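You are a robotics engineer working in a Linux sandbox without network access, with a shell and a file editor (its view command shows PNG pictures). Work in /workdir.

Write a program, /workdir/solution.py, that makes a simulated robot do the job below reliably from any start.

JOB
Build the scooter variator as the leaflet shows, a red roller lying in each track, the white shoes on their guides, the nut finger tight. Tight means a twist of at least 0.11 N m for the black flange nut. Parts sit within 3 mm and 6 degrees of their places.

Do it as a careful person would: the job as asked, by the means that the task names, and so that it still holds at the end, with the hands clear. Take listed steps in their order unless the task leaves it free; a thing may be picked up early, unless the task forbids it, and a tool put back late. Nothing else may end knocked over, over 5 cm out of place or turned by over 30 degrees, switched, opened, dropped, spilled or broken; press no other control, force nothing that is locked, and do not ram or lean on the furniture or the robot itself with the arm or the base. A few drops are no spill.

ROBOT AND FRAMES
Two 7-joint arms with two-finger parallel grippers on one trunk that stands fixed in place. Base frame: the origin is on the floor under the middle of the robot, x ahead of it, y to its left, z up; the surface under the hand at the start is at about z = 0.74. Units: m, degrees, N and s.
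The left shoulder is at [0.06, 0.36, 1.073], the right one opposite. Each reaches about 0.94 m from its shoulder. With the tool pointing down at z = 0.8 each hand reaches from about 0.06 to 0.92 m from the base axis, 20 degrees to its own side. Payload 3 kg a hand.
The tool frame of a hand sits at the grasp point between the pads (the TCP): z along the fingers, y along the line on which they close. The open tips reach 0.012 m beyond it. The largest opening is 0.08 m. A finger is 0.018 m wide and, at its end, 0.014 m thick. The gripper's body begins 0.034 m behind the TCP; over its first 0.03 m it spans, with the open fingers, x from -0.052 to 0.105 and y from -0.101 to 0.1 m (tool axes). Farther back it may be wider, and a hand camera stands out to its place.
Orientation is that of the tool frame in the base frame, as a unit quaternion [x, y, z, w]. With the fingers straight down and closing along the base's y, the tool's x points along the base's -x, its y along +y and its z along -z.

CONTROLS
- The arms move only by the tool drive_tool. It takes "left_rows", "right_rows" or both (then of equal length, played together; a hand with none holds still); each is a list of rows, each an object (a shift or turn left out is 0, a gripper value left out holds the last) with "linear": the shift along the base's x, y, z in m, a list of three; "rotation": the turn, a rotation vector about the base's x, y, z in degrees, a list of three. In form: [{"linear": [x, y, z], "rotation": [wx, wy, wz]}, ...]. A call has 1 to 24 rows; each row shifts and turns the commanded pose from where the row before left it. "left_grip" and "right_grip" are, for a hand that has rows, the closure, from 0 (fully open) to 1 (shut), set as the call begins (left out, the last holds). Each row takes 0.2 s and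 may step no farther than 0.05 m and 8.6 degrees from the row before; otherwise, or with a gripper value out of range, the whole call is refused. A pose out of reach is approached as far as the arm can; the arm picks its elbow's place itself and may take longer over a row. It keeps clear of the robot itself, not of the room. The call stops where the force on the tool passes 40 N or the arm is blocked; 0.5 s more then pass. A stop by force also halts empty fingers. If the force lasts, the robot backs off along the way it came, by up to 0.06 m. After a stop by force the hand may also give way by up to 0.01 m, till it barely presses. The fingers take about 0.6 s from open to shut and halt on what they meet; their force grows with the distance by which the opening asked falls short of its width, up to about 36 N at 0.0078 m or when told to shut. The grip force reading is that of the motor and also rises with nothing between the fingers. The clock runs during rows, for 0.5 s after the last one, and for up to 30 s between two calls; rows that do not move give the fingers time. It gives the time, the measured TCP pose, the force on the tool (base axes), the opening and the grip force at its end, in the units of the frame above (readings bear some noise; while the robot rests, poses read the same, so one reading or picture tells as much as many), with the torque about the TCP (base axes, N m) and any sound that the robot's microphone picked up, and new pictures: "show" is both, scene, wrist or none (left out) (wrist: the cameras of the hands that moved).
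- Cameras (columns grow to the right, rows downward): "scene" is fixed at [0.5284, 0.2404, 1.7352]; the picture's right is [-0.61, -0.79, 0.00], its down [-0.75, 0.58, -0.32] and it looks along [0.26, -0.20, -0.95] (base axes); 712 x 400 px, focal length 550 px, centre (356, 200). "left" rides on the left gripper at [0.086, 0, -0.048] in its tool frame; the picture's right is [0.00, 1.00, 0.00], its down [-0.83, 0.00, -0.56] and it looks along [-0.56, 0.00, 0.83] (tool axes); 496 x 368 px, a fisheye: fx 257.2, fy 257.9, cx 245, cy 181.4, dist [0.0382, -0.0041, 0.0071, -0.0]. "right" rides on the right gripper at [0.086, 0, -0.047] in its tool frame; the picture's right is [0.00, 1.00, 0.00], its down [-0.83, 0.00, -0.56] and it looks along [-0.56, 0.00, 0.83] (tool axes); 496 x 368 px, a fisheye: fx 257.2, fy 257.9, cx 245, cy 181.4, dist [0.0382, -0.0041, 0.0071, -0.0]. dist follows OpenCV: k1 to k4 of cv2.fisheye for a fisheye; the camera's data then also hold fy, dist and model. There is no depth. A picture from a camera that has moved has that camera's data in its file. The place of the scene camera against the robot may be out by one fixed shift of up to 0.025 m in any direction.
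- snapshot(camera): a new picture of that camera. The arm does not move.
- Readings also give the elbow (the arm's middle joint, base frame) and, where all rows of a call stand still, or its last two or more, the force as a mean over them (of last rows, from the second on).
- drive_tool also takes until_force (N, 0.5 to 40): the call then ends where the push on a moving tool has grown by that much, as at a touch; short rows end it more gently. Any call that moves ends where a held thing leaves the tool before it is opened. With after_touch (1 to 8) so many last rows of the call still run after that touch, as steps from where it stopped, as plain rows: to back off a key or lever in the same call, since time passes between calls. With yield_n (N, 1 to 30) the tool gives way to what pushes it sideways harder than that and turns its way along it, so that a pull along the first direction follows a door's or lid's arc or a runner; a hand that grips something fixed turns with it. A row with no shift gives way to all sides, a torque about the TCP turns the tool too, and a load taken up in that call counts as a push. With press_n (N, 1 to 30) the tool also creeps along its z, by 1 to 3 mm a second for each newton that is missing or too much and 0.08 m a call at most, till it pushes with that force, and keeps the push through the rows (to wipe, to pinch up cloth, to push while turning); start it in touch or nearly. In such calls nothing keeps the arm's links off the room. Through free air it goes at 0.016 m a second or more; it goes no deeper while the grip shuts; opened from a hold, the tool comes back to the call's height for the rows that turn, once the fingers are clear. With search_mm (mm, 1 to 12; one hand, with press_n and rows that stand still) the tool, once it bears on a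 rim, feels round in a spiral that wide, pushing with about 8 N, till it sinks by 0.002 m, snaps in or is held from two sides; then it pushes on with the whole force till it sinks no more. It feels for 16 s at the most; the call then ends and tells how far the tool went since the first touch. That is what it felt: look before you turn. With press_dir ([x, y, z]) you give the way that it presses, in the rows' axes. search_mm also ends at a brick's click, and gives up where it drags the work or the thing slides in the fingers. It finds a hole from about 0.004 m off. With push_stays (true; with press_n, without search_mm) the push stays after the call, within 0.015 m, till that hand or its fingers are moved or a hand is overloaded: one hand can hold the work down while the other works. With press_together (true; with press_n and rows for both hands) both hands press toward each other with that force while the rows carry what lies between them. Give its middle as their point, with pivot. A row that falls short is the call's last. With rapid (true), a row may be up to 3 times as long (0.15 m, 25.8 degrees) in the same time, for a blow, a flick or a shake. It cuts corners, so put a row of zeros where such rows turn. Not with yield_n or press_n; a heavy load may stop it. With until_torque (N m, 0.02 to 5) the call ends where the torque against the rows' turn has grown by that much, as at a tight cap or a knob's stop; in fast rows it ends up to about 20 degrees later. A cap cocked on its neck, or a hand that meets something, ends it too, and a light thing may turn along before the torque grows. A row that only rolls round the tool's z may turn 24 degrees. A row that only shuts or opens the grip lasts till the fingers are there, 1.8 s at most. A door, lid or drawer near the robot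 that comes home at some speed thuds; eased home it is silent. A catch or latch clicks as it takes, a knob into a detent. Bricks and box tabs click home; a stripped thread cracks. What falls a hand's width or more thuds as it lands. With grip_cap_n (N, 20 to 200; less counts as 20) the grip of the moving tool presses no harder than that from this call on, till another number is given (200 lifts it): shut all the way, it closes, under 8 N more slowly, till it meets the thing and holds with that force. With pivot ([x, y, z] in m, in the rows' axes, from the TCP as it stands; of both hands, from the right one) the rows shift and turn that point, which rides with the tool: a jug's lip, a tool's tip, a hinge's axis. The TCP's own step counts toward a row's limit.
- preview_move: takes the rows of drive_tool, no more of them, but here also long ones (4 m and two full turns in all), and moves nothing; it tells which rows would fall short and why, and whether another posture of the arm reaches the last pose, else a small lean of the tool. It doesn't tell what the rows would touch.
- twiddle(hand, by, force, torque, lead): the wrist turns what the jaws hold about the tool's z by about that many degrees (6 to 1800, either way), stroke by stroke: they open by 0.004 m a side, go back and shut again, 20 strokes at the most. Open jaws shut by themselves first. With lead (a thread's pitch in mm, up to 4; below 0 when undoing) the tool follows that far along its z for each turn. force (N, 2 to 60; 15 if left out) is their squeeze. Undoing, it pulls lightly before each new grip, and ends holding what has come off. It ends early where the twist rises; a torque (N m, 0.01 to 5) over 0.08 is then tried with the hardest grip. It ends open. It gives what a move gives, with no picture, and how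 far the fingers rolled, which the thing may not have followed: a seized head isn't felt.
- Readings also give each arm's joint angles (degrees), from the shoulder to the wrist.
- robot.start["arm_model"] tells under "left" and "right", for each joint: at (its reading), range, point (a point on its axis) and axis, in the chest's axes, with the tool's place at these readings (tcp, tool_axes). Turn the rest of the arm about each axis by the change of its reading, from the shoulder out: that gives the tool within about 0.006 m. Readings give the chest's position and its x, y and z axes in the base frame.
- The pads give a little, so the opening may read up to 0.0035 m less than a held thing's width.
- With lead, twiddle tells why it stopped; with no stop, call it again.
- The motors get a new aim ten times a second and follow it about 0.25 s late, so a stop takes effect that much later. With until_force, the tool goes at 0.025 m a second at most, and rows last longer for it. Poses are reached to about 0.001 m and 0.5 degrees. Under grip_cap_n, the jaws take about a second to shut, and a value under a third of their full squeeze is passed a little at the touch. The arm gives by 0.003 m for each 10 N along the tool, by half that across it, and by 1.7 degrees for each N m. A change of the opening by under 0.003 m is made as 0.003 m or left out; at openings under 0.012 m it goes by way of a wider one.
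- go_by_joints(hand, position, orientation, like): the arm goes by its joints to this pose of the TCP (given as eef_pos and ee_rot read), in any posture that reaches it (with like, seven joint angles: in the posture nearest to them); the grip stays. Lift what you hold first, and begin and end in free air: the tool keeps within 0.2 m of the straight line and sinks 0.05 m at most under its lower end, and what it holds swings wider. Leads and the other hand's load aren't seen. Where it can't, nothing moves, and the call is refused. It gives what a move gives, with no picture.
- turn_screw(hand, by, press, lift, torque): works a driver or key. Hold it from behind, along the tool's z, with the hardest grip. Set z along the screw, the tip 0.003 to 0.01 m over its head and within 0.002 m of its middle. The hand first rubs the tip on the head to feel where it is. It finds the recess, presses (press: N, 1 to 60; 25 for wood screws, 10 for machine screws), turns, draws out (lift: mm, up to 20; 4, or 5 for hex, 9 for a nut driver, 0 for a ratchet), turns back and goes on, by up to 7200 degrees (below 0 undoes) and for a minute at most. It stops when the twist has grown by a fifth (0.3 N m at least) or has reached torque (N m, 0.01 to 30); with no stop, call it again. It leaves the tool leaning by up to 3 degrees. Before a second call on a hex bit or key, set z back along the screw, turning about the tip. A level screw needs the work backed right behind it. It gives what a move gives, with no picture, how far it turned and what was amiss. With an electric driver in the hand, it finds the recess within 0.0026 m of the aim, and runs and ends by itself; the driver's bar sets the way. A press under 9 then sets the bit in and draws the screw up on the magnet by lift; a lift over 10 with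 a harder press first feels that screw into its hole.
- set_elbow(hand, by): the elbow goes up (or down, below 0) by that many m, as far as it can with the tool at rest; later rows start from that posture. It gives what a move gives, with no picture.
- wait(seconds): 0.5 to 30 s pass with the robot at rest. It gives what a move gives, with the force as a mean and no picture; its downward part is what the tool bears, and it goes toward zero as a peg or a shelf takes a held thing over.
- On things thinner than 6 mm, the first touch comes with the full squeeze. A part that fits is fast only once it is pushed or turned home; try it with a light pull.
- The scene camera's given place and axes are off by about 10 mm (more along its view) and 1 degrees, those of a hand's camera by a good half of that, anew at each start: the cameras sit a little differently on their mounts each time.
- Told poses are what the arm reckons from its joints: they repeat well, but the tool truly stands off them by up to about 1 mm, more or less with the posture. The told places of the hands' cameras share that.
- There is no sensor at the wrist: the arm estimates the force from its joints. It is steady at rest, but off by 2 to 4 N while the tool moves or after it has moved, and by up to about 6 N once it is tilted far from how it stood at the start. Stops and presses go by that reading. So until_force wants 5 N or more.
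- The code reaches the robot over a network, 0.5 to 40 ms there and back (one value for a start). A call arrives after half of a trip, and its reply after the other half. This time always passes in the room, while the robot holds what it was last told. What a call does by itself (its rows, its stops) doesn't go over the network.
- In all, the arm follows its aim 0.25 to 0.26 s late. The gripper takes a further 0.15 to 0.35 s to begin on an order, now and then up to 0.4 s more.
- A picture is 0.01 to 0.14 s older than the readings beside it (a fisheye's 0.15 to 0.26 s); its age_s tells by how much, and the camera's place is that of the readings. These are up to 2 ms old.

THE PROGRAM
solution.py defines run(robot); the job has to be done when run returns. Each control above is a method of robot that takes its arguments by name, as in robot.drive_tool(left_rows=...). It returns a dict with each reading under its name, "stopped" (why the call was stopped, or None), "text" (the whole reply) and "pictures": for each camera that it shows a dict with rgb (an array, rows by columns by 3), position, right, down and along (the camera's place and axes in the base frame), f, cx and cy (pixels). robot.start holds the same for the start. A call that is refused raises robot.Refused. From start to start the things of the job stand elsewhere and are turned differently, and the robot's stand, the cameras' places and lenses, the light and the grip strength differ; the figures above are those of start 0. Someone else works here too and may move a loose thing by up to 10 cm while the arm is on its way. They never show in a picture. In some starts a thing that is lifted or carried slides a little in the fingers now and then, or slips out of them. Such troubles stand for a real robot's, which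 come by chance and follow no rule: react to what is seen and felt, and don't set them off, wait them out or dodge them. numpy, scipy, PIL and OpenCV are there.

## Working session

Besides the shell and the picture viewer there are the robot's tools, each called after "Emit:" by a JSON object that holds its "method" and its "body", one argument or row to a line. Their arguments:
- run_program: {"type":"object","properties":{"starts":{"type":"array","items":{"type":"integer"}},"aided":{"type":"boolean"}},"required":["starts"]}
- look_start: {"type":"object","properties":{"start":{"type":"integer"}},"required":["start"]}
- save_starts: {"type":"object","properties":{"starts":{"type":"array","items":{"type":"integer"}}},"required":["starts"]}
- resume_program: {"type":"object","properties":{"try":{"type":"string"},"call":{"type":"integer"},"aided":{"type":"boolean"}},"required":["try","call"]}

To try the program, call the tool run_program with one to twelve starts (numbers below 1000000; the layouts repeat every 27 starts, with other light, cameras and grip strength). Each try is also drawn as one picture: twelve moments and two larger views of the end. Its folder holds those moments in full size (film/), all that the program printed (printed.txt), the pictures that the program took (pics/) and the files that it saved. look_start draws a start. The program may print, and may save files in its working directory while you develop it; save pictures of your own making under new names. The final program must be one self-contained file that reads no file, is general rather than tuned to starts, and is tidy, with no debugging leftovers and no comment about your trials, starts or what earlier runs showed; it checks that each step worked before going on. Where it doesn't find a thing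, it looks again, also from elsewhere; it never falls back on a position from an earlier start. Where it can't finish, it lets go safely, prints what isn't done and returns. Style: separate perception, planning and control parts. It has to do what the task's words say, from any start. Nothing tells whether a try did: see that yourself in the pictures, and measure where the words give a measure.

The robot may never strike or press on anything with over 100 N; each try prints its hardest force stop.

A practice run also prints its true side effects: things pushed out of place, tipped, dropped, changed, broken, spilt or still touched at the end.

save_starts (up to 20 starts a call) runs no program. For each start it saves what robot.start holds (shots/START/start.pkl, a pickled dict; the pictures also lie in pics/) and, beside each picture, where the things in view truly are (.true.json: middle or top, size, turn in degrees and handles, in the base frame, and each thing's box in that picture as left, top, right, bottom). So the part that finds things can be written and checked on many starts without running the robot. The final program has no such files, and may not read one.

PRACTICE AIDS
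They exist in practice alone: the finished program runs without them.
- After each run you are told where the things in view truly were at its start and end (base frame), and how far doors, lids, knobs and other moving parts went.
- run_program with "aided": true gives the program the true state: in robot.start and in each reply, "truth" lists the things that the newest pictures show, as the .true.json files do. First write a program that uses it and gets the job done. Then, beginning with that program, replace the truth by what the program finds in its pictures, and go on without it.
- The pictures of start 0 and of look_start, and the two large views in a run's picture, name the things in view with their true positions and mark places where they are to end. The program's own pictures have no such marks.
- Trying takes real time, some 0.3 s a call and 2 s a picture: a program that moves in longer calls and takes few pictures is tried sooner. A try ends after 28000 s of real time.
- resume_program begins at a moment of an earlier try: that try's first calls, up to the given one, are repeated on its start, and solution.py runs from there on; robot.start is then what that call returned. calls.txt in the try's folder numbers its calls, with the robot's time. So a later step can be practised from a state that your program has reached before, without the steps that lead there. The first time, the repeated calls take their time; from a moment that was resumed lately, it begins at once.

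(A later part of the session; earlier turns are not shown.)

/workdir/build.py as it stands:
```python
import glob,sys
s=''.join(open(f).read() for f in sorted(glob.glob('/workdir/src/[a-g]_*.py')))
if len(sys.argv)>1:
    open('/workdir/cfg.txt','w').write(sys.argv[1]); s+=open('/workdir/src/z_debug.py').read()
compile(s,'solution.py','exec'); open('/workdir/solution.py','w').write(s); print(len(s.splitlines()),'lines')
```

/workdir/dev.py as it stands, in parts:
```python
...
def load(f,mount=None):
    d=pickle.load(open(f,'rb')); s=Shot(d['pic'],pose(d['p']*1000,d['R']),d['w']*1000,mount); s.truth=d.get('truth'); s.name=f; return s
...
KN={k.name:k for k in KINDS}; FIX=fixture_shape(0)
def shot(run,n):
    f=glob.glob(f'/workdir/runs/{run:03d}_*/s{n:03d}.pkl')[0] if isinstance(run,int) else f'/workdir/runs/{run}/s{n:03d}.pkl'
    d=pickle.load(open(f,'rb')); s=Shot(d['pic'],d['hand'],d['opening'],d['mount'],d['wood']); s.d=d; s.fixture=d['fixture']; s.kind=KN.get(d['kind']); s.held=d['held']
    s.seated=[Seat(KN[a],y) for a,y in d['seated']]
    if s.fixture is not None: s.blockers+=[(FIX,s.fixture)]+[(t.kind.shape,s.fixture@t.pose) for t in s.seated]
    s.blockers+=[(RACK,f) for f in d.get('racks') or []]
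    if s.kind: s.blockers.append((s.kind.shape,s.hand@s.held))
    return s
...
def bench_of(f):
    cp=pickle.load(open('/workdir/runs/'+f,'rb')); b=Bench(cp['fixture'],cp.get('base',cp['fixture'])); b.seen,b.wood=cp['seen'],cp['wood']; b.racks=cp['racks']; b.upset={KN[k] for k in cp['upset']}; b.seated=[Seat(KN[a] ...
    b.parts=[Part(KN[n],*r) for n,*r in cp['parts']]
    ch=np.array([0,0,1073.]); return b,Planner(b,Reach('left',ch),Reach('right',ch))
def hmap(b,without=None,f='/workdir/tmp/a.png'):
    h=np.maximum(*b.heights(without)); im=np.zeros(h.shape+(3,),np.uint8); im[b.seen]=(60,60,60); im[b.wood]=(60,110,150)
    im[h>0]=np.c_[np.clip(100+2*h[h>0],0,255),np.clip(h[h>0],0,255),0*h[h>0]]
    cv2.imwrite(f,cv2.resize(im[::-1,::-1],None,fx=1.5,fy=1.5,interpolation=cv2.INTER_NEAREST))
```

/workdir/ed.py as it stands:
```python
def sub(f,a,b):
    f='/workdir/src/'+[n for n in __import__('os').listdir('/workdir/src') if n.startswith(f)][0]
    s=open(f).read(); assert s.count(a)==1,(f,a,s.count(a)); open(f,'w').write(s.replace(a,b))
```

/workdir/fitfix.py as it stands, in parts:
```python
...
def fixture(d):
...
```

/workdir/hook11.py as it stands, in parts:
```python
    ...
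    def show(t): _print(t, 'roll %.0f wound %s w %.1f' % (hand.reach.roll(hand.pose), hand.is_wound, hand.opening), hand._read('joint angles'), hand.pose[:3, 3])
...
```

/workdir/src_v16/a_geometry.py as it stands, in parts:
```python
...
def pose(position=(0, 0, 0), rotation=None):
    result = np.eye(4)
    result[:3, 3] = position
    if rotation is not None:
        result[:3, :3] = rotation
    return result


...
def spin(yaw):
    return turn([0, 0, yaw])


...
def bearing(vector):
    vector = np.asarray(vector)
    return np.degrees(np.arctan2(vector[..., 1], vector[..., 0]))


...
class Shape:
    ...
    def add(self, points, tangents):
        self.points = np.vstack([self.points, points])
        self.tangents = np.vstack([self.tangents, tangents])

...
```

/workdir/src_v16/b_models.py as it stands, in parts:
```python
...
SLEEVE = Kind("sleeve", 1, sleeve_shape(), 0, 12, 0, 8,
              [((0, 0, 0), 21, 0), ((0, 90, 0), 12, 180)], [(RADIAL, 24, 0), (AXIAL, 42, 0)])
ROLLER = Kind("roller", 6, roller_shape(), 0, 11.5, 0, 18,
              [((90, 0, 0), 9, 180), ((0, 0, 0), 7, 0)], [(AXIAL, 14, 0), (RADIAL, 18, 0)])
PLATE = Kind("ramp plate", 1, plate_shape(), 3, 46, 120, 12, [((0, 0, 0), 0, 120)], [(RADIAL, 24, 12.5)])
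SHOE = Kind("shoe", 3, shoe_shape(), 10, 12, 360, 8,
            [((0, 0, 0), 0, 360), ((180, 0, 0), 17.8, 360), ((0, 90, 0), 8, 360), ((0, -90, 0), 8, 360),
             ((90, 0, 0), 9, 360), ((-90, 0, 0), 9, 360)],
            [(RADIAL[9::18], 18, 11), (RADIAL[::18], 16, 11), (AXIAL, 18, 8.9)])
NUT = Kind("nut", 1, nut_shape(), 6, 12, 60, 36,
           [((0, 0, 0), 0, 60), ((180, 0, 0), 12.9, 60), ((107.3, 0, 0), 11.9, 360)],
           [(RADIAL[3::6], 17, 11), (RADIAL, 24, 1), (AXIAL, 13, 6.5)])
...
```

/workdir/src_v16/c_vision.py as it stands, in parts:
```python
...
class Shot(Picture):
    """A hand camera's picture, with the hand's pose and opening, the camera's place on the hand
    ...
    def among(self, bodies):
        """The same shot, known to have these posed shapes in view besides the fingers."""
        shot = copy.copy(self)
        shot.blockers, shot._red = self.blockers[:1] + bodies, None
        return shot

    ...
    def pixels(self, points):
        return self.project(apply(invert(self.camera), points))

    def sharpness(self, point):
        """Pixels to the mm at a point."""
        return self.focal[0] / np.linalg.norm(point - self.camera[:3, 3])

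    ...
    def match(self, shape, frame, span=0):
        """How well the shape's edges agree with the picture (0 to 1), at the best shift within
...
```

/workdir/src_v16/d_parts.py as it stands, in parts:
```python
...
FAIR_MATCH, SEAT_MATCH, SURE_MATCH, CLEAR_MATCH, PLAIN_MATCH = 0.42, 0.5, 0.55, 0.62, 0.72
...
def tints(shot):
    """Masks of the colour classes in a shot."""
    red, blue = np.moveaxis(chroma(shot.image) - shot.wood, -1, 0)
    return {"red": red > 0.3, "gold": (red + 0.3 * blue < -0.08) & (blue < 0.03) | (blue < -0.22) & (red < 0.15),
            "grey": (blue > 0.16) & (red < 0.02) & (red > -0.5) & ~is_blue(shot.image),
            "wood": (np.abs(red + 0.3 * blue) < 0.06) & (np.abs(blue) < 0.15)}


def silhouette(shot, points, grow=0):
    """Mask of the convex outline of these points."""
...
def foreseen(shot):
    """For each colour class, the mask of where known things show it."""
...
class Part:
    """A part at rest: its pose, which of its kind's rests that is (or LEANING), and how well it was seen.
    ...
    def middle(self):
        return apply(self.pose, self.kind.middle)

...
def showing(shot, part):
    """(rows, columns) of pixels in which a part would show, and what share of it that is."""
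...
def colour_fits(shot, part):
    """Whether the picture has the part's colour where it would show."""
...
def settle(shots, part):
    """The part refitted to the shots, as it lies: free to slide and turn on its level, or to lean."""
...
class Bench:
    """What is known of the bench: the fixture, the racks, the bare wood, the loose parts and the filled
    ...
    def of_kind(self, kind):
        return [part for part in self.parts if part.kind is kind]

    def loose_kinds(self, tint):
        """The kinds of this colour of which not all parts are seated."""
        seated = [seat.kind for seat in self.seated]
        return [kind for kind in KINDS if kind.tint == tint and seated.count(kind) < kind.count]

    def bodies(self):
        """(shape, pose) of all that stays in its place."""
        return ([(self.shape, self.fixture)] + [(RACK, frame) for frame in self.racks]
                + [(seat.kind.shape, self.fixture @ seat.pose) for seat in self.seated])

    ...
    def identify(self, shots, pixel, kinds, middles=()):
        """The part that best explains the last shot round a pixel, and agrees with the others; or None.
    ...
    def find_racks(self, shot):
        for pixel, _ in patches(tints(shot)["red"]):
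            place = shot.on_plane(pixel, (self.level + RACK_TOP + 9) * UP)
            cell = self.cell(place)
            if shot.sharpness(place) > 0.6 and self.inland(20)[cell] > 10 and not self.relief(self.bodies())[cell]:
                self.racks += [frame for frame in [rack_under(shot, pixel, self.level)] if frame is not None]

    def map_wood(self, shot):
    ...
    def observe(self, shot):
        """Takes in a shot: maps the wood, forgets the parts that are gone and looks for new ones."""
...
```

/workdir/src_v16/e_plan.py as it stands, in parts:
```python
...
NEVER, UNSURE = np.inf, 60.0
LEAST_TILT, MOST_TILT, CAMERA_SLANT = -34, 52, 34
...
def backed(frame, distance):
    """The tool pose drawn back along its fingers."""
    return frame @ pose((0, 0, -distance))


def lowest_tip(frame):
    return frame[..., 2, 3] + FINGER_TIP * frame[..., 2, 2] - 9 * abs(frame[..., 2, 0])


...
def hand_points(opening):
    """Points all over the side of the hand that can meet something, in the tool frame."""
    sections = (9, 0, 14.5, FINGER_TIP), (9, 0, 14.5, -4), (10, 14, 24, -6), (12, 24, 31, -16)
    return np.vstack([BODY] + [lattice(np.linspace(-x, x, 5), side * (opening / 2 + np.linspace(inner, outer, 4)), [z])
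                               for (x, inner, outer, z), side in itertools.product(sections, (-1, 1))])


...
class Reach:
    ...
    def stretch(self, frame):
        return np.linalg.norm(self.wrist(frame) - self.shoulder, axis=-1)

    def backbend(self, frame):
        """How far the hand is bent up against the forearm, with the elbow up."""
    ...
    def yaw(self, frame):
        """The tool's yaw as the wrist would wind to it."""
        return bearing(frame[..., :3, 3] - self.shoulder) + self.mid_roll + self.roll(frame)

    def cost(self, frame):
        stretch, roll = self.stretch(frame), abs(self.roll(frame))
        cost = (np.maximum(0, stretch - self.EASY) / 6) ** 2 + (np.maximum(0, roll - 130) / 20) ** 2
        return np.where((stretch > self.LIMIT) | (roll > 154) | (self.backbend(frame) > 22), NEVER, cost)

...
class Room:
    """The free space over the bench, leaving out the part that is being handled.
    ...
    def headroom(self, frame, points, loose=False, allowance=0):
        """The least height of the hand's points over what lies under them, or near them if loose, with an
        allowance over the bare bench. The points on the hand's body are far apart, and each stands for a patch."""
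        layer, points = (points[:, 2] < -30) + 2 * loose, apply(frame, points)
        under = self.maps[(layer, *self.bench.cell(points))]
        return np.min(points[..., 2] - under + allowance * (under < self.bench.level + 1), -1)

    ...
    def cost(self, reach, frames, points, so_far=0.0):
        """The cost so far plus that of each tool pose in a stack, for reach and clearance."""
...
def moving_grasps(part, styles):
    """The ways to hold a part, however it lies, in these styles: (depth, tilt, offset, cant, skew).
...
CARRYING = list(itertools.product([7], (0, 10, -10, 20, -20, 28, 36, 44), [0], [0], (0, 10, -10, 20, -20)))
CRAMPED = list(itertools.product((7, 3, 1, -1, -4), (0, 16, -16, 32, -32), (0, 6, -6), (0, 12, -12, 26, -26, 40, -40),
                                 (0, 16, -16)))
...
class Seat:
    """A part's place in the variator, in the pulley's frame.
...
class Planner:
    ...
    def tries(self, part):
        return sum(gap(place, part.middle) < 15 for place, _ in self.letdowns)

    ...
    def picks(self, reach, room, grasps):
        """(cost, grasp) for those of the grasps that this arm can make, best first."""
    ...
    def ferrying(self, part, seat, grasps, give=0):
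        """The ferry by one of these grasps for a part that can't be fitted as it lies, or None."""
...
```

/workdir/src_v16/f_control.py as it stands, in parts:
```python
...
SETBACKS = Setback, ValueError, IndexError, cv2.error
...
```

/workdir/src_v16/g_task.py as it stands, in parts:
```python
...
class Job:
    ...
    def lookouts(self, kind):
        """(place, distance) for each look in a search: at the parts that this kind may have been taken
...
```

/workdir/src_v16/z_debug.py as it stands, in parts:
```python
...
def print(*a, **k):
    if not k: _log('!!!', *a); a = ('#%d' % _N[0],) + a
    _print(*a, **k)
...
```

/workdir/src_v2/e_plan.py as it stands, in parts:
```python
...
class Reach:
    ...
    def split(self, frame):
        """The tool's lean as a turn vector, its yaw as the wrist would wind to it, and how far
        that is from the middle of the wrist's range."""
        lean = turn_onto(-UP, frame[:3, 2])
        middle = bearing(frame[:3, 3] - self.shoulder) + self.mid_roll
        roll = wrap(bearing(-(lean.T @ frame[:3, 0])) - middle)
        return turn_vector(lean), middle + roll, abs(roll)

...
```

View /workdir/tmp/a.png

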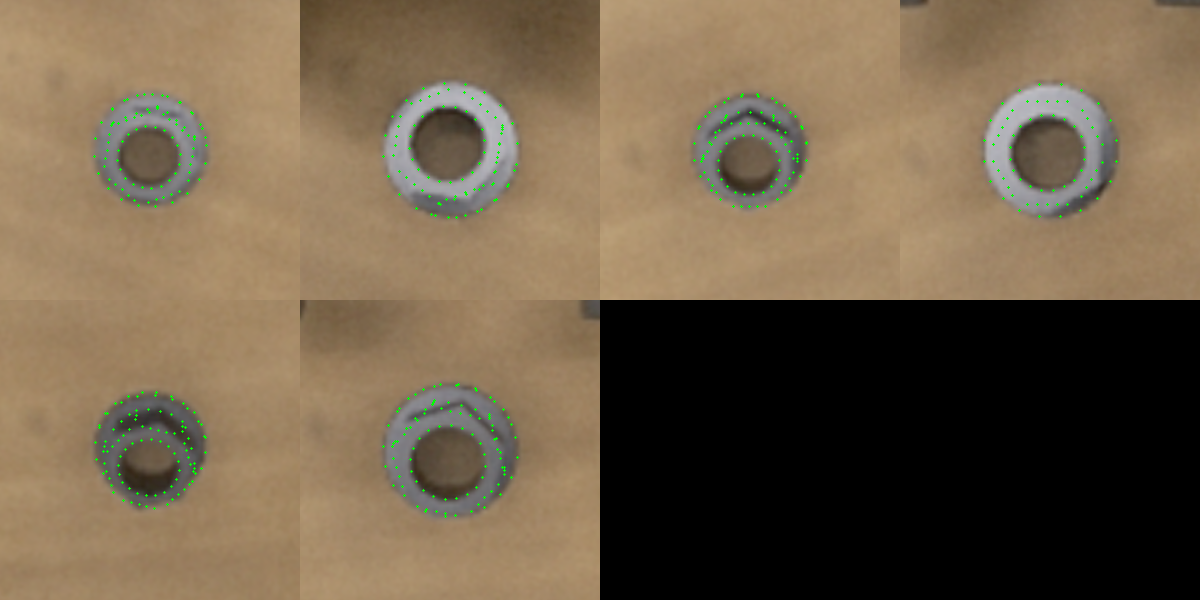

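```bash
cd /workdir; grep -n "=== fit" runs/075_start42/log.txt | head -16 | tail -5; awk '/#330 /{f=1} f' runs/075_start42/log.txt | grep -v "^  #" | head -24 | cut -c1-200
cat > t71.py <<'E'
from dev import *
fr=pose((912.8,-196.7,740),spin(-110))
for n in (334,336,340,342,344,346):
    s=shot('075_start42',n); part=settle([s],Part(NUT,fr))
    masks,(pixels,share)=tints(s),showing(s,part)
    around = masks["wood"] & ~silhouette(s, part.points) & foreseen(s)["none"]
    close = around & silhouette(s, part.points, 12)
    red,g,blue=(s.image[pixels]/np.median(s.image[close],0)).T
    print(n,'%.2f'%part.score,share,np.percentile(red,(5,15,50,85)),np.percentile(blue,(15,50,90)),np.mean(masks['grey'][pixels]),colour_fits(s,part))
E
python t71.py; sed -n '/^class Kind/,/^KINDS/p' src/b_models.py
```

```text
485:=== fit nut 0 call 330 clock 625.0
1291:=== fit nut 0 call 804 clock 1857.6
2609:=== fit nut 0 call 1563 clock 4065.7
3301:=== fit nut 0 call 1989 clock 5280.2
4395:=== fit nut 0 call 2629 clock 7292.2
 fixture -0.1 -0.0 0.1 / 0.0 0.0 -0.0 0.74
 evidence shoe 0 2 0.76
 evidence shoe 120 2 0.78
 evidence shoe 240 2 0.84
=== fit nut 0 call 330 clock 625.0
pick right nut 0 911.8 -196.6 746.2 w17 yaw 199 tilt 36 cant 0 skew -10 off 0 stretch 701
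 seen nothing
inspect 875.0 -220.1 740.2 260
known: nut(913,-196,746)0.70
pick right nut 0 912.8 -196.0 746.2 w17 yaw 160 tilt 44 cant 0 skew 0 off 0 stretch 704
 seen nut 1 912.8 -196.7 747.1 0.76 true 0.2 -0.3 -1.1 yaw -110
pick right nut 1 912.8 -196.7 747.1 w24 yaw 174 tilt 52 cant 0 skew 0 off 0 stretch 695
 seen nut 0 912.7 -196.7 746.2 0.73 true 0.3 -0.3 -0.2 yaw -110
inspect 875.0 -220.1 740.2 260
known: nut(913,-197,746)1.00
inspect 875.0 -60.1 740.2 260
known: nut(913,-197,746)1.00
inspect 875.0 -380.1 740.2 260
known: nut(913,-197,746)1.00
inspect 645.0 -220.1 740.2 260
known: nut(913,-197,746)1.00
inspect 875.0 59.9 740.2 260
known: nut(913,-197,746)1.00
inspect 645.0 -60.1 740.2 260
334 0.61 1.0 [0.46 0.52 0.68 0.81] [0.59 1.18 1.59] 0.819371727748691 True
336 0.69 1.0 [0.36 0.53 0.92 1.2 ] [0.63 1.66 2.45] 0.8004484304932735 False
340 0.62 1.0 [0.32 0.43 0.6  0.71] [0.6  0.99 1.33] 0.8150134048257373 True
342 0.65 1.0 [0.41 0.5  0.84 1.16] [0.65 1.46 2.43] 0.7977272727272727 False
344 0.63 1.0 [0.23 0.3  0.49 0.59] [0.44 0.81 0.99] 0.7777777777777778 True
346 0.61 1.0 [0.39 0.47 0.63 0.77] [0.55 1.09 1.53] 0.7540229885057471 True
class Kind:
    """A kind of part, of which the variator takes count pieces.

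    middle is the height of its middle in its own frame, radius its largest level radius,
    period its symmetry about its own z (0: round, and alike at both ends).
    rests lists how it can lie on a level top, the usual way first: (turn vector, height of its
    origin, symmetry of the heading); basin is the lean from which it safely drops onto one of them.
    pinches lists how it can be held, the way for fitting first: (closing directions, width, height
    of the point between the pads)."""

    def __init__(self, name, count, shape, middle, radius, period, basin, rests, pinches):
        self.name, self.count, self.shape, self.tint = name, count, shape, shape.tint
        self.middle, self.radius, self.period, self.basin = middle * UP, radius, period, basin
        self.rests = [(pose((0, 0, height), turn(vector)), symmetry) for vector, height, symmetry in rests]
        self.pinches = pinches

    def equal(self, yaw, flipped=False):
        """The nearest turn, in the part's own frame, that leaves it looking the same."""
        step = self.period or 1
        return pose(rotation=spin(step * round(yaw / step)) @ turn((180 * (flipped and not self.period), 0, 0)))

    def quarter_turns(self, rest):
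        """How often a part that lies this way has to be turned over to lie the usual way."""
        return round(angle_between(self.rests[rest][0][2, :3], self.rests[0][0][2, :3]) / 90)


BASE, PULLEY, RACK, RAMPS = base_shape(), pulley_shape(), rack_shape(), ramps_shape()
RADIAL, AXIAL = [heading(yaw) for yaw in range(0, 360, 10)], [UP, -UP]
SLEEVE = Kind("sleeve", 1, sleeve_shape(), 0, 12, 0, 8,
              [((0, 0, 0), 21, 0), ((0, 90, 0), 12, 180)], [(RADIAL, 24, 0), (AXIAL, 42, 0)])
ROLLER = Kind("roller", 6, roller_shape(), 0, 11.5, 0, 18,
              [((90, 0, 0), 9, 180), ((0, 0, 0), 7, 0)], [(AXIAL, 14, 0), (RADIAL, 18, 0)])
PLATE = Kind("ramp plate", 1, plate_shape(), 3, 46, 120, 12, [((0, 0, 0), 0, 120)], [(RADIAL, 24, 12.5)])
SHOE = Kind("shoe", 3, shoe_shape(), 10, 12, 360, 8,
            [((0, 0, 0), 0, 360), ((180, 0, 0), 17.8, 360), ((0, 90, 0), 8, 360), ((0, -90, 0), 8, 360),
             ((90, 0, 0), 9, 360), ((-90, 0, 0), 9, 360)],
            [(RADIAL[9::18], 18, 11), (RADIAL[::18], 16, 11), (AXIAL, 18, 8.9)])
NUT = Kind("nut", 1, nut_shape(), 6, 12, 60, 36,
           [((0, 0, 0), 0, 60), ((180, 0, 0), 12.9, 60), ((107.3, 0, 0), 11.9, 360)],
           [(RADIAL[3::6], 17, 11), (RADIAL, 24, 1), (AXIAL, 13, 6.5)])
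KINDS = (SLEEVE, ROLLER, PLATE, SHOE, NUT)
```

```bash
cd /workdir; awk '/#291 /{f=1} f' runs/075_start49/log.txt | grep -v "^  #" | head -12 | cut -c1-200;  grep -h "^pick.*ramp" runs/075_start*/log.txt | cut -c1-120 | head -30
cat > t72.py <<'E'
from dev import *
b,P=bench_of('075_start49/cp291.pkl')
part=b.of_kind(PLATE)[0]; print(part.middle,part.rest,part.score,bearing(part.pose[:3,0]))
room=Room(b,part)
gs=moving_grasps(part,CARRYING); print(len(gs))
for reach in (P.helper,P.fitter):
    fr=np.array([g.pose for g in gs]); c=reach.cost(fr); print(reach.side,(c<NEVER).sum(),reach.stretch(fr).min())
    ok=[g for g,k in zip(gs,c) if k<NEVER]
    for g in ok[:400:6]:
        print(g.tilt,'%.0f'%reach.yaw(g.pose),['%.0f'%reach.stretch(backed(g.pose,k)) for k in (0,24,60,105)],['%.1f'%room.headroom(backed(g.pose,k),hand_points(g.opening)) for k in (0,24,60,105)], '%.0f'%reach.backbend(g.pose))
    print(len(P.picks(reach,room,gs)))
hmap(b,part)
E
python t72.py
```

```text
 fixture -0.0 -0.1 0.0 / 0.0 -0.0 0.0 0.79
 evidence roller 30 2 0.89
 evidence roller 90 2 0.78
 evidence roller 150 2 0.71
 evidence roller 210 2 0.83
 evidence roller 270 2 0.77
 evidence roller 330 2 0.69
=== fit ramp plate 0 call 291 clock 585.9
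inspect 874.9 59.7 740.4 260
known: ram(909,-126,743)0.63
inspect 644.9 59.7 740.4 260
known: ram(909,-126,743)0.63
pick right ramp plate 0 842.7 -92.4 743.7 w24 yaw 41 tilt -20 cant 0 skew 0 off 0 stretch 692
pick left ramp plate 0 661.4 -96.0 743.8 w24 yaw -120 tilt 0 cant 0 skew 0 off 0 stretch 675
pick right ramp plate 0 874.8 -92.8 743.1 w24 yaw 198 tilt 36 cant 0 skew 0 off 0 stretch 690
pick left ramp plate 0 677.0 -96.1 743.2 w24 yaw -150 tilt 0 cant 0 skew 0 off 0 stretch 688
pick right ramp plate 0 842.9 -123.0 743.7 w24 yaw 53 tilt -20 cant 0 skew 0 off 0 stretch 690
pick left ramp plate 0 629.1 -16.9 743.8 w24 yaw -120 tilt 0 cant 0 skew 0 off 0 stretch 604
pick right ramp plate 0 868.7 -76.1 742.9 w24 yaw 212 tilt 36 cant 0 skew 0 off 0 stretch 691
pick left ramp plate 0 629.2 32.9 743.0 w24 yaw -120 tilt 0 cant 0 skew 0 off 0 stretch 579
pick right ramp plate 0 867.9 -175.0 742.9 w24 yaw 27 tilt -20 cant 0 skew 0 off 0 stretch 692
pick left ramp plate 0 629.5 16.8 742.9 w24 yaw -120 tilt 0 cant 0 skew 0 off 0 stretch 587
pick right ramp plate 0 849.8 -77.5 743.5 w24 yaw 41 tilt -20 cant 0 skew 0 off 0 stretch 703
pick left ramp plate 0 629.4 -31.5 743.6 w24 yaw -120 tilt 0 cant 0 skew 0 off 0 stretch 613
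pick right ramp plate 0 885.2 -111.2 743.4 w24 yaw 184 tilt 36 cant 0 skew 0 off 0 stretch 696
pick left ramp plate 0 677.2 -96.3 743.4 w24 yaw -150 tilt 0 cant 0 skew 0 off 0 stretch 688
pick right ramp plate 0 842.6 -78.3 743.4 w24 yaw 36 tilt -20 cant 0 skew 0 off 0 stretch 695
pick left ramp plate 0 677.0 -96.3 743.5 w24 yaw -120 tilt 0 cant 0 skew 0 off 0 stretch 688
pick right ramp plate 0 845.2 -110.9 742.9 w24 yaw 164 tilt 20 cant 0 skew 0 off 0 stretch 695
pick left ramp plate 0 645.2 -143.1 742.9 w24 yaw -120 tilt 0 cant 0 skew 0 off 0 stretch 692
pick right ramp plate 0 866.3 -117.7 743.3 w24 yaw 168 tilt 28 cant 0 skew 0 off 0 stretch 695
pick left ramp plate 0 629.0 31.9 743.4 w24 yaw -120 tilt 0 cant 0 skew 0 off 0 stretch 579
pick left ramp plate 0 649.0 105.0 743.2 w24 yaw 4 tilt 0 cant 0 skew 0 off 0 stretch 564
pick right ramp plate 0 876.3 -150.5 743.1 w24 yaw 188 tilt 28 cant 0 skew 0 off 0 stretch 688
pick left ramp plate 0 629.0 15.9 743.2 w24 yaw -120 tilt 0 cant 0 skew 0 off 0 stretch 587
[ 908.6  -125.85  743.42] 0 0.6275427937507629 113.54791992367682
288
right 5 706.357489569926
44 174 ['710', '690', '661', '626'] ['-1.9', '15.3', '48.6', '73.6'] -10
0
left 0 799.489279219807
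0
```

View /workdir/tmp/a.png

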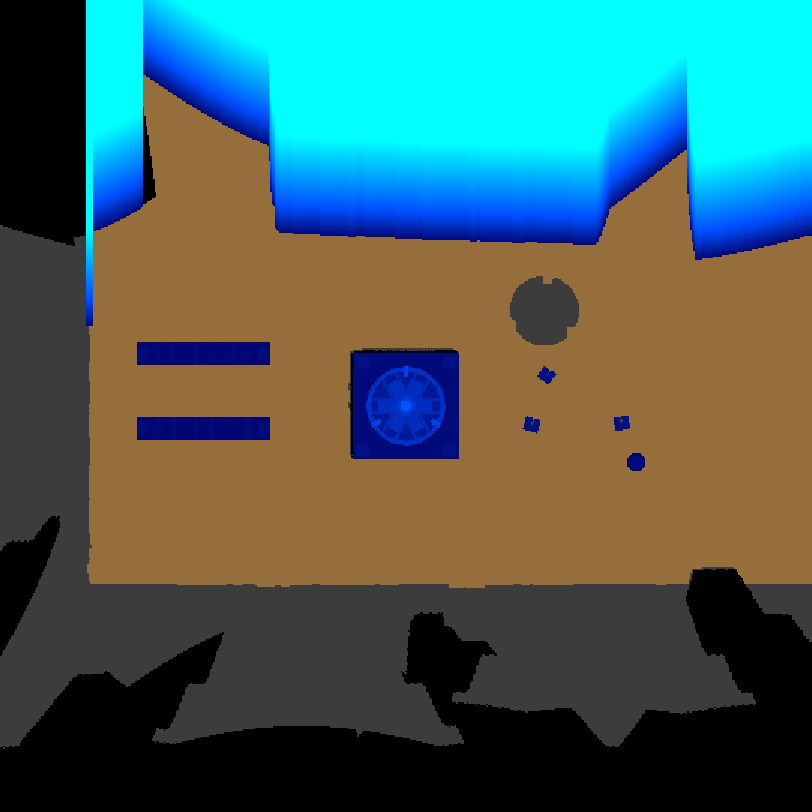

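```bash
cd /workdir; grep -h "^pick.*ramp" runs/*_start22/log.txt | cut -c1-120
cat > t72.py <<'E'
from dev import *
b,P=bench_of('075_start49/cp291.pkl')
part=b.of_kind(PLATE)[0]
print([(p.kind.name,p.middle) for p in b.parts])
room=Room(b,part)
FAR=list(itertools.product((7,4,1,-2),(-34,36,40,44,48,52),(0,-5,5),[0],[0]))
t=time.time(); gs=moving_grasps(part,FAR); print(len(gs),time.time()-t)
import collections
pk=P.picks(P.helper,room,gs); print(len(pk),time.time()-t)
seen=set()
for c,g in pk:
    key=(g.tilt,g.offset,round(lowest_tip(g.pose)-b.level))
    if key in seen: continue
    seen.add(key); print('%.1f'%c,key,'%.0f'%P.helper.yaw(g.pose),'%.0f'%P.helper.stretch(g.pose),'%.1f'%room.headroom(g.pose,hand_points(g.opening)))
m=P.ferrying(part,Seat(PLATE),gs); print(m and (m.grasp.tilt,m.grasp.offset,m.landed.middle))
E
python t72.py; sed -n '/^def plate_shape/,/^def /p' src/b_models.py
```

```text
[('ramp plate', array([ 908.6 , -125.85,  743.42])), ('shoe', array([ 825.75, -127.97,  750.45])), ('nut', array([ 709.82, -247.4 ,  746.45])), ('shoe', array([ 761.9 , -228.11,  750.44])), ('shoe', array([ 759.78, -108.25,  750.45]))]
1152 0.24183320999145508
17 0.24907374382019043
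5.1 (40, 5, 8) 194 704 5.9
6.2 (40, 5, 5) 194 705 2.9
6.7 (36, 5, 8) 194 707 8.5
7.1 (40, 0, 8) 194 708 5.9
7.3 (36, 5, 5) 194 708 5.5
8.0 (-34, -5, 8) 14 710 8.5
8.3 (40, 0, 5) 194 709 2.9
8.8 (-34, -5, 5) 14 710 5.5
(40, 5, array([ 660.88, -128.33,  743.44]))
def plate_shape():
    shape = Shape("gold")
    for yaw in GUIDES:
        for z in (0, 3):
            shape.arc(46, z, 22, yaw + 9, yaw + 111)
            shape.line((34.1, -6.3, z), (34.1, 6.3, z), 5, yaw)
            for y in (-6.3, 6.3):
                shape.line((34.1, y, z), (45.5, y, z), 5, yaw)
        for y in (-1, 1):
            shape.box((30, 6.3 * y, 0), (44, 14 * y, 3), yaw)
        for k in range(7):
            shape.box((20, -6.3, 0), (45.5, 6.3, 3), yaw + 18 + 14 * k)
    shape.tube(7.8, 34.1, 0, 3)
    shape.tube(7.8, 11.9, 3, 15, outline=4)
    shape.arc(11.9, 15, 20)
    shape.arc(7.8, 15, 20)
    shape.arc(11.9, 3, 20)
    return shape


def ramps_shape():grep: runs/*_start22/log.txt: No such file or directory
```

```bash
cd /workdir; cat > t73.py <<'E'
from dev import *
import re,os,sys
rows=[]
for lf in sorted(glob.glob('runs/0[5-7]*/log.txt')):
    d=os.path.dirname(lf); looks=[]; n_ev=0
    for line in open(lf):
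        m=re.match(r'  #(\d+) .*show=wrist',line)
        if m: looks.append(int(m.group(1)))
        if line.startswith('pick'): cur=line.split()
        if line.startswith(' seen') and cur[2] in ('nut','shoe','sleeve') and len(looks)>1:
            n_ev+=1
            if n_ev>14: break
            f=f'{d}/s{looks[-1]:03d}.pkl'
            if os.path.exists(f): rows.append((d[5:],looks[-2],looks[-1],cur[2],int(cur[3]),[float(v) for v in cur[4:7]],line.strip()))
print(len(rows)); pickle.dump(rows,open('tmp/locs.pkl','wb'))
out=[]
for run,a,b,name,rest,mid,line in rows:
    if name!='nut' or rest: continue
    for n in (a,b):
        s=shot(run,n)
        t=[t for t in s.d['truth'] or [] if 'nut' in t['name']]
        c=np.array(t[0]['centre'])*1e3 if t else np.array(mid)
        part=settle([s],Part(NUT,pose((c[0],c[1],s.fixture[2,3]))))
        masks,(pixels,share)=tints(s),showing(s,part)
        around = masks["wood"] & ~silhouette(s, part.points) & foreseen(s)["none"]
        close = around & silhouette(s, part.points, 12)
        if close.sum()<30 or share<.5: continue
        red,g,blue=(s.image[pixels]/np.median(s.image[close],0)).T
        out.append((s.sharpness(part.middle),*np.percentile(red,(15,85)),part.score))
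out=np.array(out); print(len(out)); o=out[np.argsort(-out[:,2])]; print(o[:14]); print(np.percentile(out,(0,50,100),axis=0))
E
python t73.py
```

```text
Traceback (most recent call last):
  File "/workdir/t73.py", line 10, in <module>
    if line.startswith(' seen') and cur[2] in ('nut','shoe','sleeve') and len(looks)>1:
                                    ^^^
NameError: name 'cur' is not defined. Did you mean: 'chr'?
```

```bash
cd /workdir; sed -i "s/looks=\[\]; n_ev=0/looks=[]; n_ev=0; cur=['']*9/" t73.py; python t73.py
```

```text
307
142
[[1.75 0.54 1.21 0.72]
 [1.74 0.52 1.16 0.68]
 [2.04 0.51 1.16 0.78]
 [1.92 0.44 1.14 0.75]
 [1.33 0.52 1.13 0.65]
 [1.98 0.45 1.13 0.8 ]
 [1.87 0.51 1.1  0.75]
 [1.93 0.51 1.05 0.73]
 [2.23 0.06 1.03 0.82]
 [2.1  0.05 1.02 0.82]
 [1.91 0.54 1.02 0.75]
 [2.21 0.07 1.   0.81]
 [1.39 0.51 0.99 0.78]
 [1.48 0.08 0.99 0.69]]
[[0.84 0.05 0.42 0.46]
 [1.49 0.11 0.6  0.73]
 [2.23 0.58 1.21 0.88]]
```

```bash
cd /workdir; nproc; cat > t74.py <<'E'
from dev import *
import re,os,sys,multiprocessing as mp
cv2.setNumThreads(1)
TN={'pulley sleeve': SLEEVE, 'ramp plate': PLATE, 'red roller weight': ROLLER, 'white guide shoe': SHOE, 'black flange nut': NUT}
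def one(d):
    looks=[]
    for line in open(f'runs/{d}/log.txt'):
        m=re.match(r'  #(\d+) .*show=wrist',line)
        if m: looks.append(int(m.group(1)))
        if line.startswith('known:'): break
    else: return None
    if len(looks)!=14: return None
    shots=[shot(d,n) for n in looks[-5:]]
    b=Bench(shots[0].fixture,shots[0].d['base']); truth={}
    for s in shots:
        s=Shot(s.d['pic'],s.d['hand'],s.d['opening'],s.d['mount'],s.d['wood']); 
        for t in shots[0].d['truth'] or []: pass
        s1=s.among(b.bodies()); b.map_wood(s1); b.find_racks(s1); b.observe(s.among(b.bodies()))
    return d,sorted((p.kind.name,p.rest,tuple(np.rint(p.middle[:2]/8).astype(int).tolist())) for p in b.parts if p.kind.tint=='grey')
def two(row):
    run,a,n,name,rest,mid,line=row
    far,near=shot(run,a),shot(run,n); d=near.d
    b=Bench(d['fixture'],d['base']); b.racks=d['racks']; b.seated=near.seated; b.upset={KN[k] for k in d['upset']}
    part=Part(KN[name],pose(mid)@pose(-KN[name].middle)) 
    p=b.identify([far,near],near.pixels(part.anchor),b.loose_kinds('grey'))
    return run,n,p and (p.kind.name,p.rest),line[-40:]
if __name__=='__main__':
    ds=[f.split('/')[1] for f in sorted(glob.glob('runs/0[5-7]*/log.txt'))]
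    with mp.Pool(os.cpu_count()) as p:
        r1=[r for r in p.map(one,ds) if r]; r2=p.map(two,pickle.load(open('tmp/locs.pkl','rb')))
    pickle.dump((r1,r2),open(sys.argv[1],'wb')); print(len(r1),len(r2))
E
time OMP_NUM_THREADS=1 OPENBLAS_NUM_THREADS=1 timeout 560 python t74.py tmp/r_old.pkl
```

```text
2
34 307
real	7m46.100s
user	13m44.147s
sys	0m2.239s
```

```bash
cd /workdir; cat > e1.py <<'E'
from ed import sub
sub('d','''np.percentile(red, (15, 85)) > (0.6, 1.15)):''','''np.percentile(red, (15, 85)) > (0.7, 1.4)):''')
sub('d','''"""Whether the picture has the part's colour where it would show."""''','''"""Whether the picture has the part's colour where it would show. The black nut can gleam."""''')
sub('e','''TURNING = [''','''OUTLYING = list(itertools.product((7, 4, 1), (LEAST_TILT, 36, 40, 44, 48, MOST_TILT), (0, 5, -5), [0], (0, 12, -12)))
TURNING = [''')
sub('e','''                    or self.ferrying(part, seat, moving_grasps(part, CRAMPED), 3)''','''                    or self.ferrying(part, seat, moving_grasps(part, OUTLYING))
                    or self.ferrying(part, seat, moving_grasps(part, CRAMPED + OUTLYING), 3)''')
sub('e','''        """Whether a part is worth another try. A stray is in the way, and worth more of them."""
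        return self.tries(part) < (9 if part.stray else 3)''','''        """Whether a part is worth another try. A stray, or one made sure of from close by, is worth more of them."""
        return self.tries(part) < (9 if part.stray or part.score == CERTAIN else 3)''')
sub('d','''FAIR_MATCH, SEAT_MATCH, SURE_MATCH, CLEAR_MATCH, PLAIN_MATCH = 0.42, 0.5, 0.55, 0.62, 0.72''','''FAIR_MATCH, SEAT_MATCH, SURE_MATCH, CLEAR_MATCH, PLAIN_MATCH, CERTAIN = 0.42, 0.5, 0.55, 0.62, 0.72, 1.0''')
sub('d','rest=0, score=1.0, stray=False','rest=0, score=CERTAIN, stray=False')
sub('g','seen.score = 1.0','seen.score = CERTAIN')
sub('g','''    ATTEMPTS = 10
''','''    ATTEMPTS, PATIENCE = 10, 3600
''')
sub('g','''        for lookout in self.lookouts(seat.kind):
''','''        for lookout in self.lookouts(seat.kind):
            if self.busy.reply["clock"] > self.PATIENCE:
                raise TimeoutError("the job is taking far too long")
''')
sub('g','''        except SETBACKS as setback:
            left = [''','''        except (*SETBACKS, TimeoutError) as setback:
            left = [''')
E
python e1.py; time OMP_NUM_THREADS=1 OPENBLAS_NUM_THREADS=1 timeout 570 python t74.py tmp/r_new.pkl
```

```text
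34 307
real	7m23.574s
user	13m9.421s
sys	0m1.726s
```

```bash
cd /workdir; python - <<'E'
import pickle
a1,a2=pickle.load(open('tmp/r_old.pkl','rb')); b1,b2=pickle.load(open('tmp/r_new.pkl','rb'))
for x,y in zip(a1,b1):
    if x!=y: print(x[0],set(x[1])-set(y[1]),'->',set(y[1])-set(x[1]))
for x,y in zip(a2,b2):
    if x!=y: print(x[:3],'->',y[2],y[3])
import collections
print(collections.Counter(tuple(sorted(collections.Counter((n,r) for n,r,_ in y[1]).items())) for y in b1))
E
python build.py "{'cp':'runs/075_start42/cp330.pkl'}"
```

```text
063_start137 {('sleeve', 0, (85, -16))} -> {('nut', 0, (85, -15))}
('058_start94', 339, None) -> ('nut', 0) seen nothing
('075_start42', 336, None) -> ('nut', 0) seen nothing
('075_start42', 342, ('nut', 1)) -> ('nut', 0) 7 747.1 0.76 true 0.2 -0.3 -1.1 yaw -110
('075_start42', 418, None) -> ('nut', 1) seen nothing
Counter({((('nut', 0), 1), (('shoe', 0), 3), (('sleeve', 0), 1)): 32, ((('nut', 0), 1), (('shoe', 0), 2), (('sleeve', 0), 1), (('sleeve', 1), 1)): 1, ((('nut', 0), 2), (('shoe', 0), 3)): 1})
2528 lines
```

Emit:
{"method": "resume_program", "body": {
  "try": "075_start42",
  "call": 330,
  "aided": true
}}

```text
start 42: the program ran to its end; ended at 921 s after 58 calls; force stops 0; side effects: none; picture: runs/076_start42/film.png
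truly, at the start (base frame, m): pulley sleeve middle [0.774, -0.063, 0.761], turned -79.0 degrees; ramp plate middle [0.875, -0.093, 0.747], turned -102.0 degrees; red roller weight middle [0.752, 0.38, 0.757], turned -90.0 degrees; red roller weight middle [0.755, 0.33, 0.757], turned -90.0 degrees; red roller weight middle [0.755, 0.28, 0.757], turned -90.0 degrees; red roller weight middle [0.855, 0.38, 0.757], turned -90.0 degrees; red roller weight middle [0.855, 0.33, 0.757], turned -90.0 degrees; red roller weight middle [0.855, 0.28, 0.757], turned -90.0 degrees; white guide shoe middle [0.8, -0.212, 0.749], turned 20.0 degrees; white guide shoe middle [0.8, -0.267, 0.749], turned 31.0 degrees; white guide shoe middle [0.638, -0.224, 0.749], turned -9.0 degrees; black flange nut middle [0.913, -0.197, 0.746], turned -110.0 degrees; black damper rubber middle [0.685, -0.492, 0.754], turned -90.0 degrees
truly, at the end (base frame, m): ramp plate middle [0.785, 0.06, 0.801], turned 29.0 degrees; white guide shoe middle [0.766, 0.095, 0.799], turned 120.0 degrees; white guide shoe middle [0.765, 0.026, 0.799], turned -120.0 degrees; white guide shoe middle [0.825, 0.06, 0.799], turned -1.0 degrees; black flange nut middle [0.785, 0.06, 0.815], turned 2.0 degrees; black damper rubber middle [0.685, -0.492, 0.754], turned -90.0 degrees; black damper rubber middle [0.685, -0.577, 0.754], turned -90.0 degrees; black damper rubber middle [0.81, -0.492, 0.754], turned -90.0 degrees; black damper rubber middle [0.81, -0.577, 0.754], turned -90.0 degrees
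#387 The variator is built and its nut is tight.
```

```bash
cd /workdir; cat > t75.py <<'E'
from dev import *
import re
d='063_start137'; looks=[]
for line in open(f'runs/{d}/log.txt'):
    m=re.match(r'  #(\d+) .*show=wrist',line)
    if m: looks.append(int(m.group(1)))
    if line.startswith('known:'): break
shots=[shot(d,n) for n in looks[-5:]]
b=Bench(shots[0].fixture,shots[0].d['base'])
for s in shots:
    s=Shot(s.d['pic'],s.d['hand'],s.d['opening'],s.d['mount'],s.d['wood']); s1=s.among(b.bodies()); b.map_wood(s1); b.find_racks(s1); b.observe(s.among(b.bodies()))
    print([(p.kind.name,p.middle.round(),round(p.score,2),round(s.sharpness(p.middle),2)) for p in b.parts if p.kind in (NUT,SLEEVE)])
E
python t75.py; python build.py "{'cp':'runs/075_start49/cp291.pkl'}"
```

```text
[]
[]
[('sleeve', array([ 684., -128.,  761.]), np.float64(0.6), np.float64(1.12))]
[('sleeve', array([ 684., -128.,  761.]), np.float64(0.6), np.float64(0.96)), ('nut', array([ 713., -264.,  746.]), np.float64(0.63), np.float64(1.09))]
[('nut', array([ 713., -264.,  746.]), np.float64(0.63), np.float64(0.9)), ('nut', array([ 680., -121.,  746.]), np.float64(0.72), np.float64(0.88))]
2528 lines
```

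Emit:
{"method": "resume_program", "body": {
  "try": "075_start49",
  "call": 291,
  "aided": true
}}

```text
start 49: the program ran to its end; ended at 802 s after 74 calls; force stops 11, the hardest at 43 N; side effects: va plate is still touched; picture: runs/077_start49/film.png
truly, at the start (base frame, m): pulley sleeve middle [0.697, -0.036, 0.761], turned -107.0 degrees; ramp plate middle [0.908, -0.127, 0.747], turned -96.0 degrees; red roller weight middle [0.748, 0.398, 0.758], turned -88.0 degrees; red roller weight middle [0.755, 0.33, 0.757], turned -90.0 degrees; red roller weight middle [0.755, 0.28, 0.757], turned -90.0 degrees; red roller weight middle [0.855, 0.38, 0.757], turned -90.0 degrees; red roller weight middle [0.855, 0.33, 0.757], turned -90.0 degrees; red roller weight middle [0.855, 0.28, 0.757], turned -90.0 degrees; white guide shoe middle [0.76, -0.108, 0.749], turned -17.0 degrees; white guide shoe middle [0.825, -0.129, 0.749], turned -37.0 degrees; white guide shoe middle [0.761, -0.228, 0.749], turned 10.0 degrees; black flange nut middle [0.709, -0.247, 0.746], turned -130.0 degrees
truly, at the end (base frame, m): pulley sleeve middle [0.785, 0.06, 0.773], turned 91.0 degrees; ramp plate middle [0.499, -0.421, 0.99], turned -46.0 degrees; red roller weight middle [0.763, 0.074, 0.778], turned -30.0 degrees; red roller weight middle [0.785, 0.086, 0.778], turned -90.0 degrees; red roller weight middle [0.807, 0.074, 0.778], turned -150.0 degrees; red roller weight middle [0.785, 0.034, 0.778], turned -90.0 degrees; red roller weight middle [0.762, 0.047, 0.778], turned 30.0 degrees; red roller weight middle [0.808, 0.047, 0.778], turned 150.0 degrees; white guide shoe middle [0.641, -0.079, 0.749], turned 44.0 degrees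; white guide shoe middle [0.822, -0.123, 0.749], turned -32.0 degrees; white guide shoe middle [0.761, -0.228, 0.749], turned 10.0 degrees; black flange nut middle [0.709, -0.247, 0.746], turned -130.0 degrees; black damper rubber middle [0.685, -0.492, 0.754], turned -90.0 degrees; black damper rubber middle [0.685, -0.577, 0.754], turned -90.0 degrees; black damper rubber middle [0.81, -0.492, 0.754], turned -90.0 degrees; black damper rubber middle [0.81, -0.577, 0.754], turned -90.0 degrees
#301 Setback: the ramp plate slipped out of the fingers.
#333 Setback: the right hand was stopped on its way.
#336 Setback: the right hand was stopped on its way.
#339 Setback: the right hand was stopped on its way.
#342 Setback: the right hand was stopped on its way.
#345 Setback: the right hand was stopped on its way.
#348 Setback: the right hand was stopped on its way.
#351 Setback: the right hand was stopped on its way.
#354 Setback: the right hand was stopped on its way.
#357 Setback: the right hand was stopped on its way.
#360 Setback: the right hand was stopped on its way.
#360 Giving up, as the ramp plate step keeps going wrong. Not done: fitting the ramp plate (1 of 1 to go), fitting the shoe (3 of 3 to go), fitting the nut (1 of 1 to go), making sure that the nut is tight.
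#363 Setback: the right hand was stopped on its way.
```

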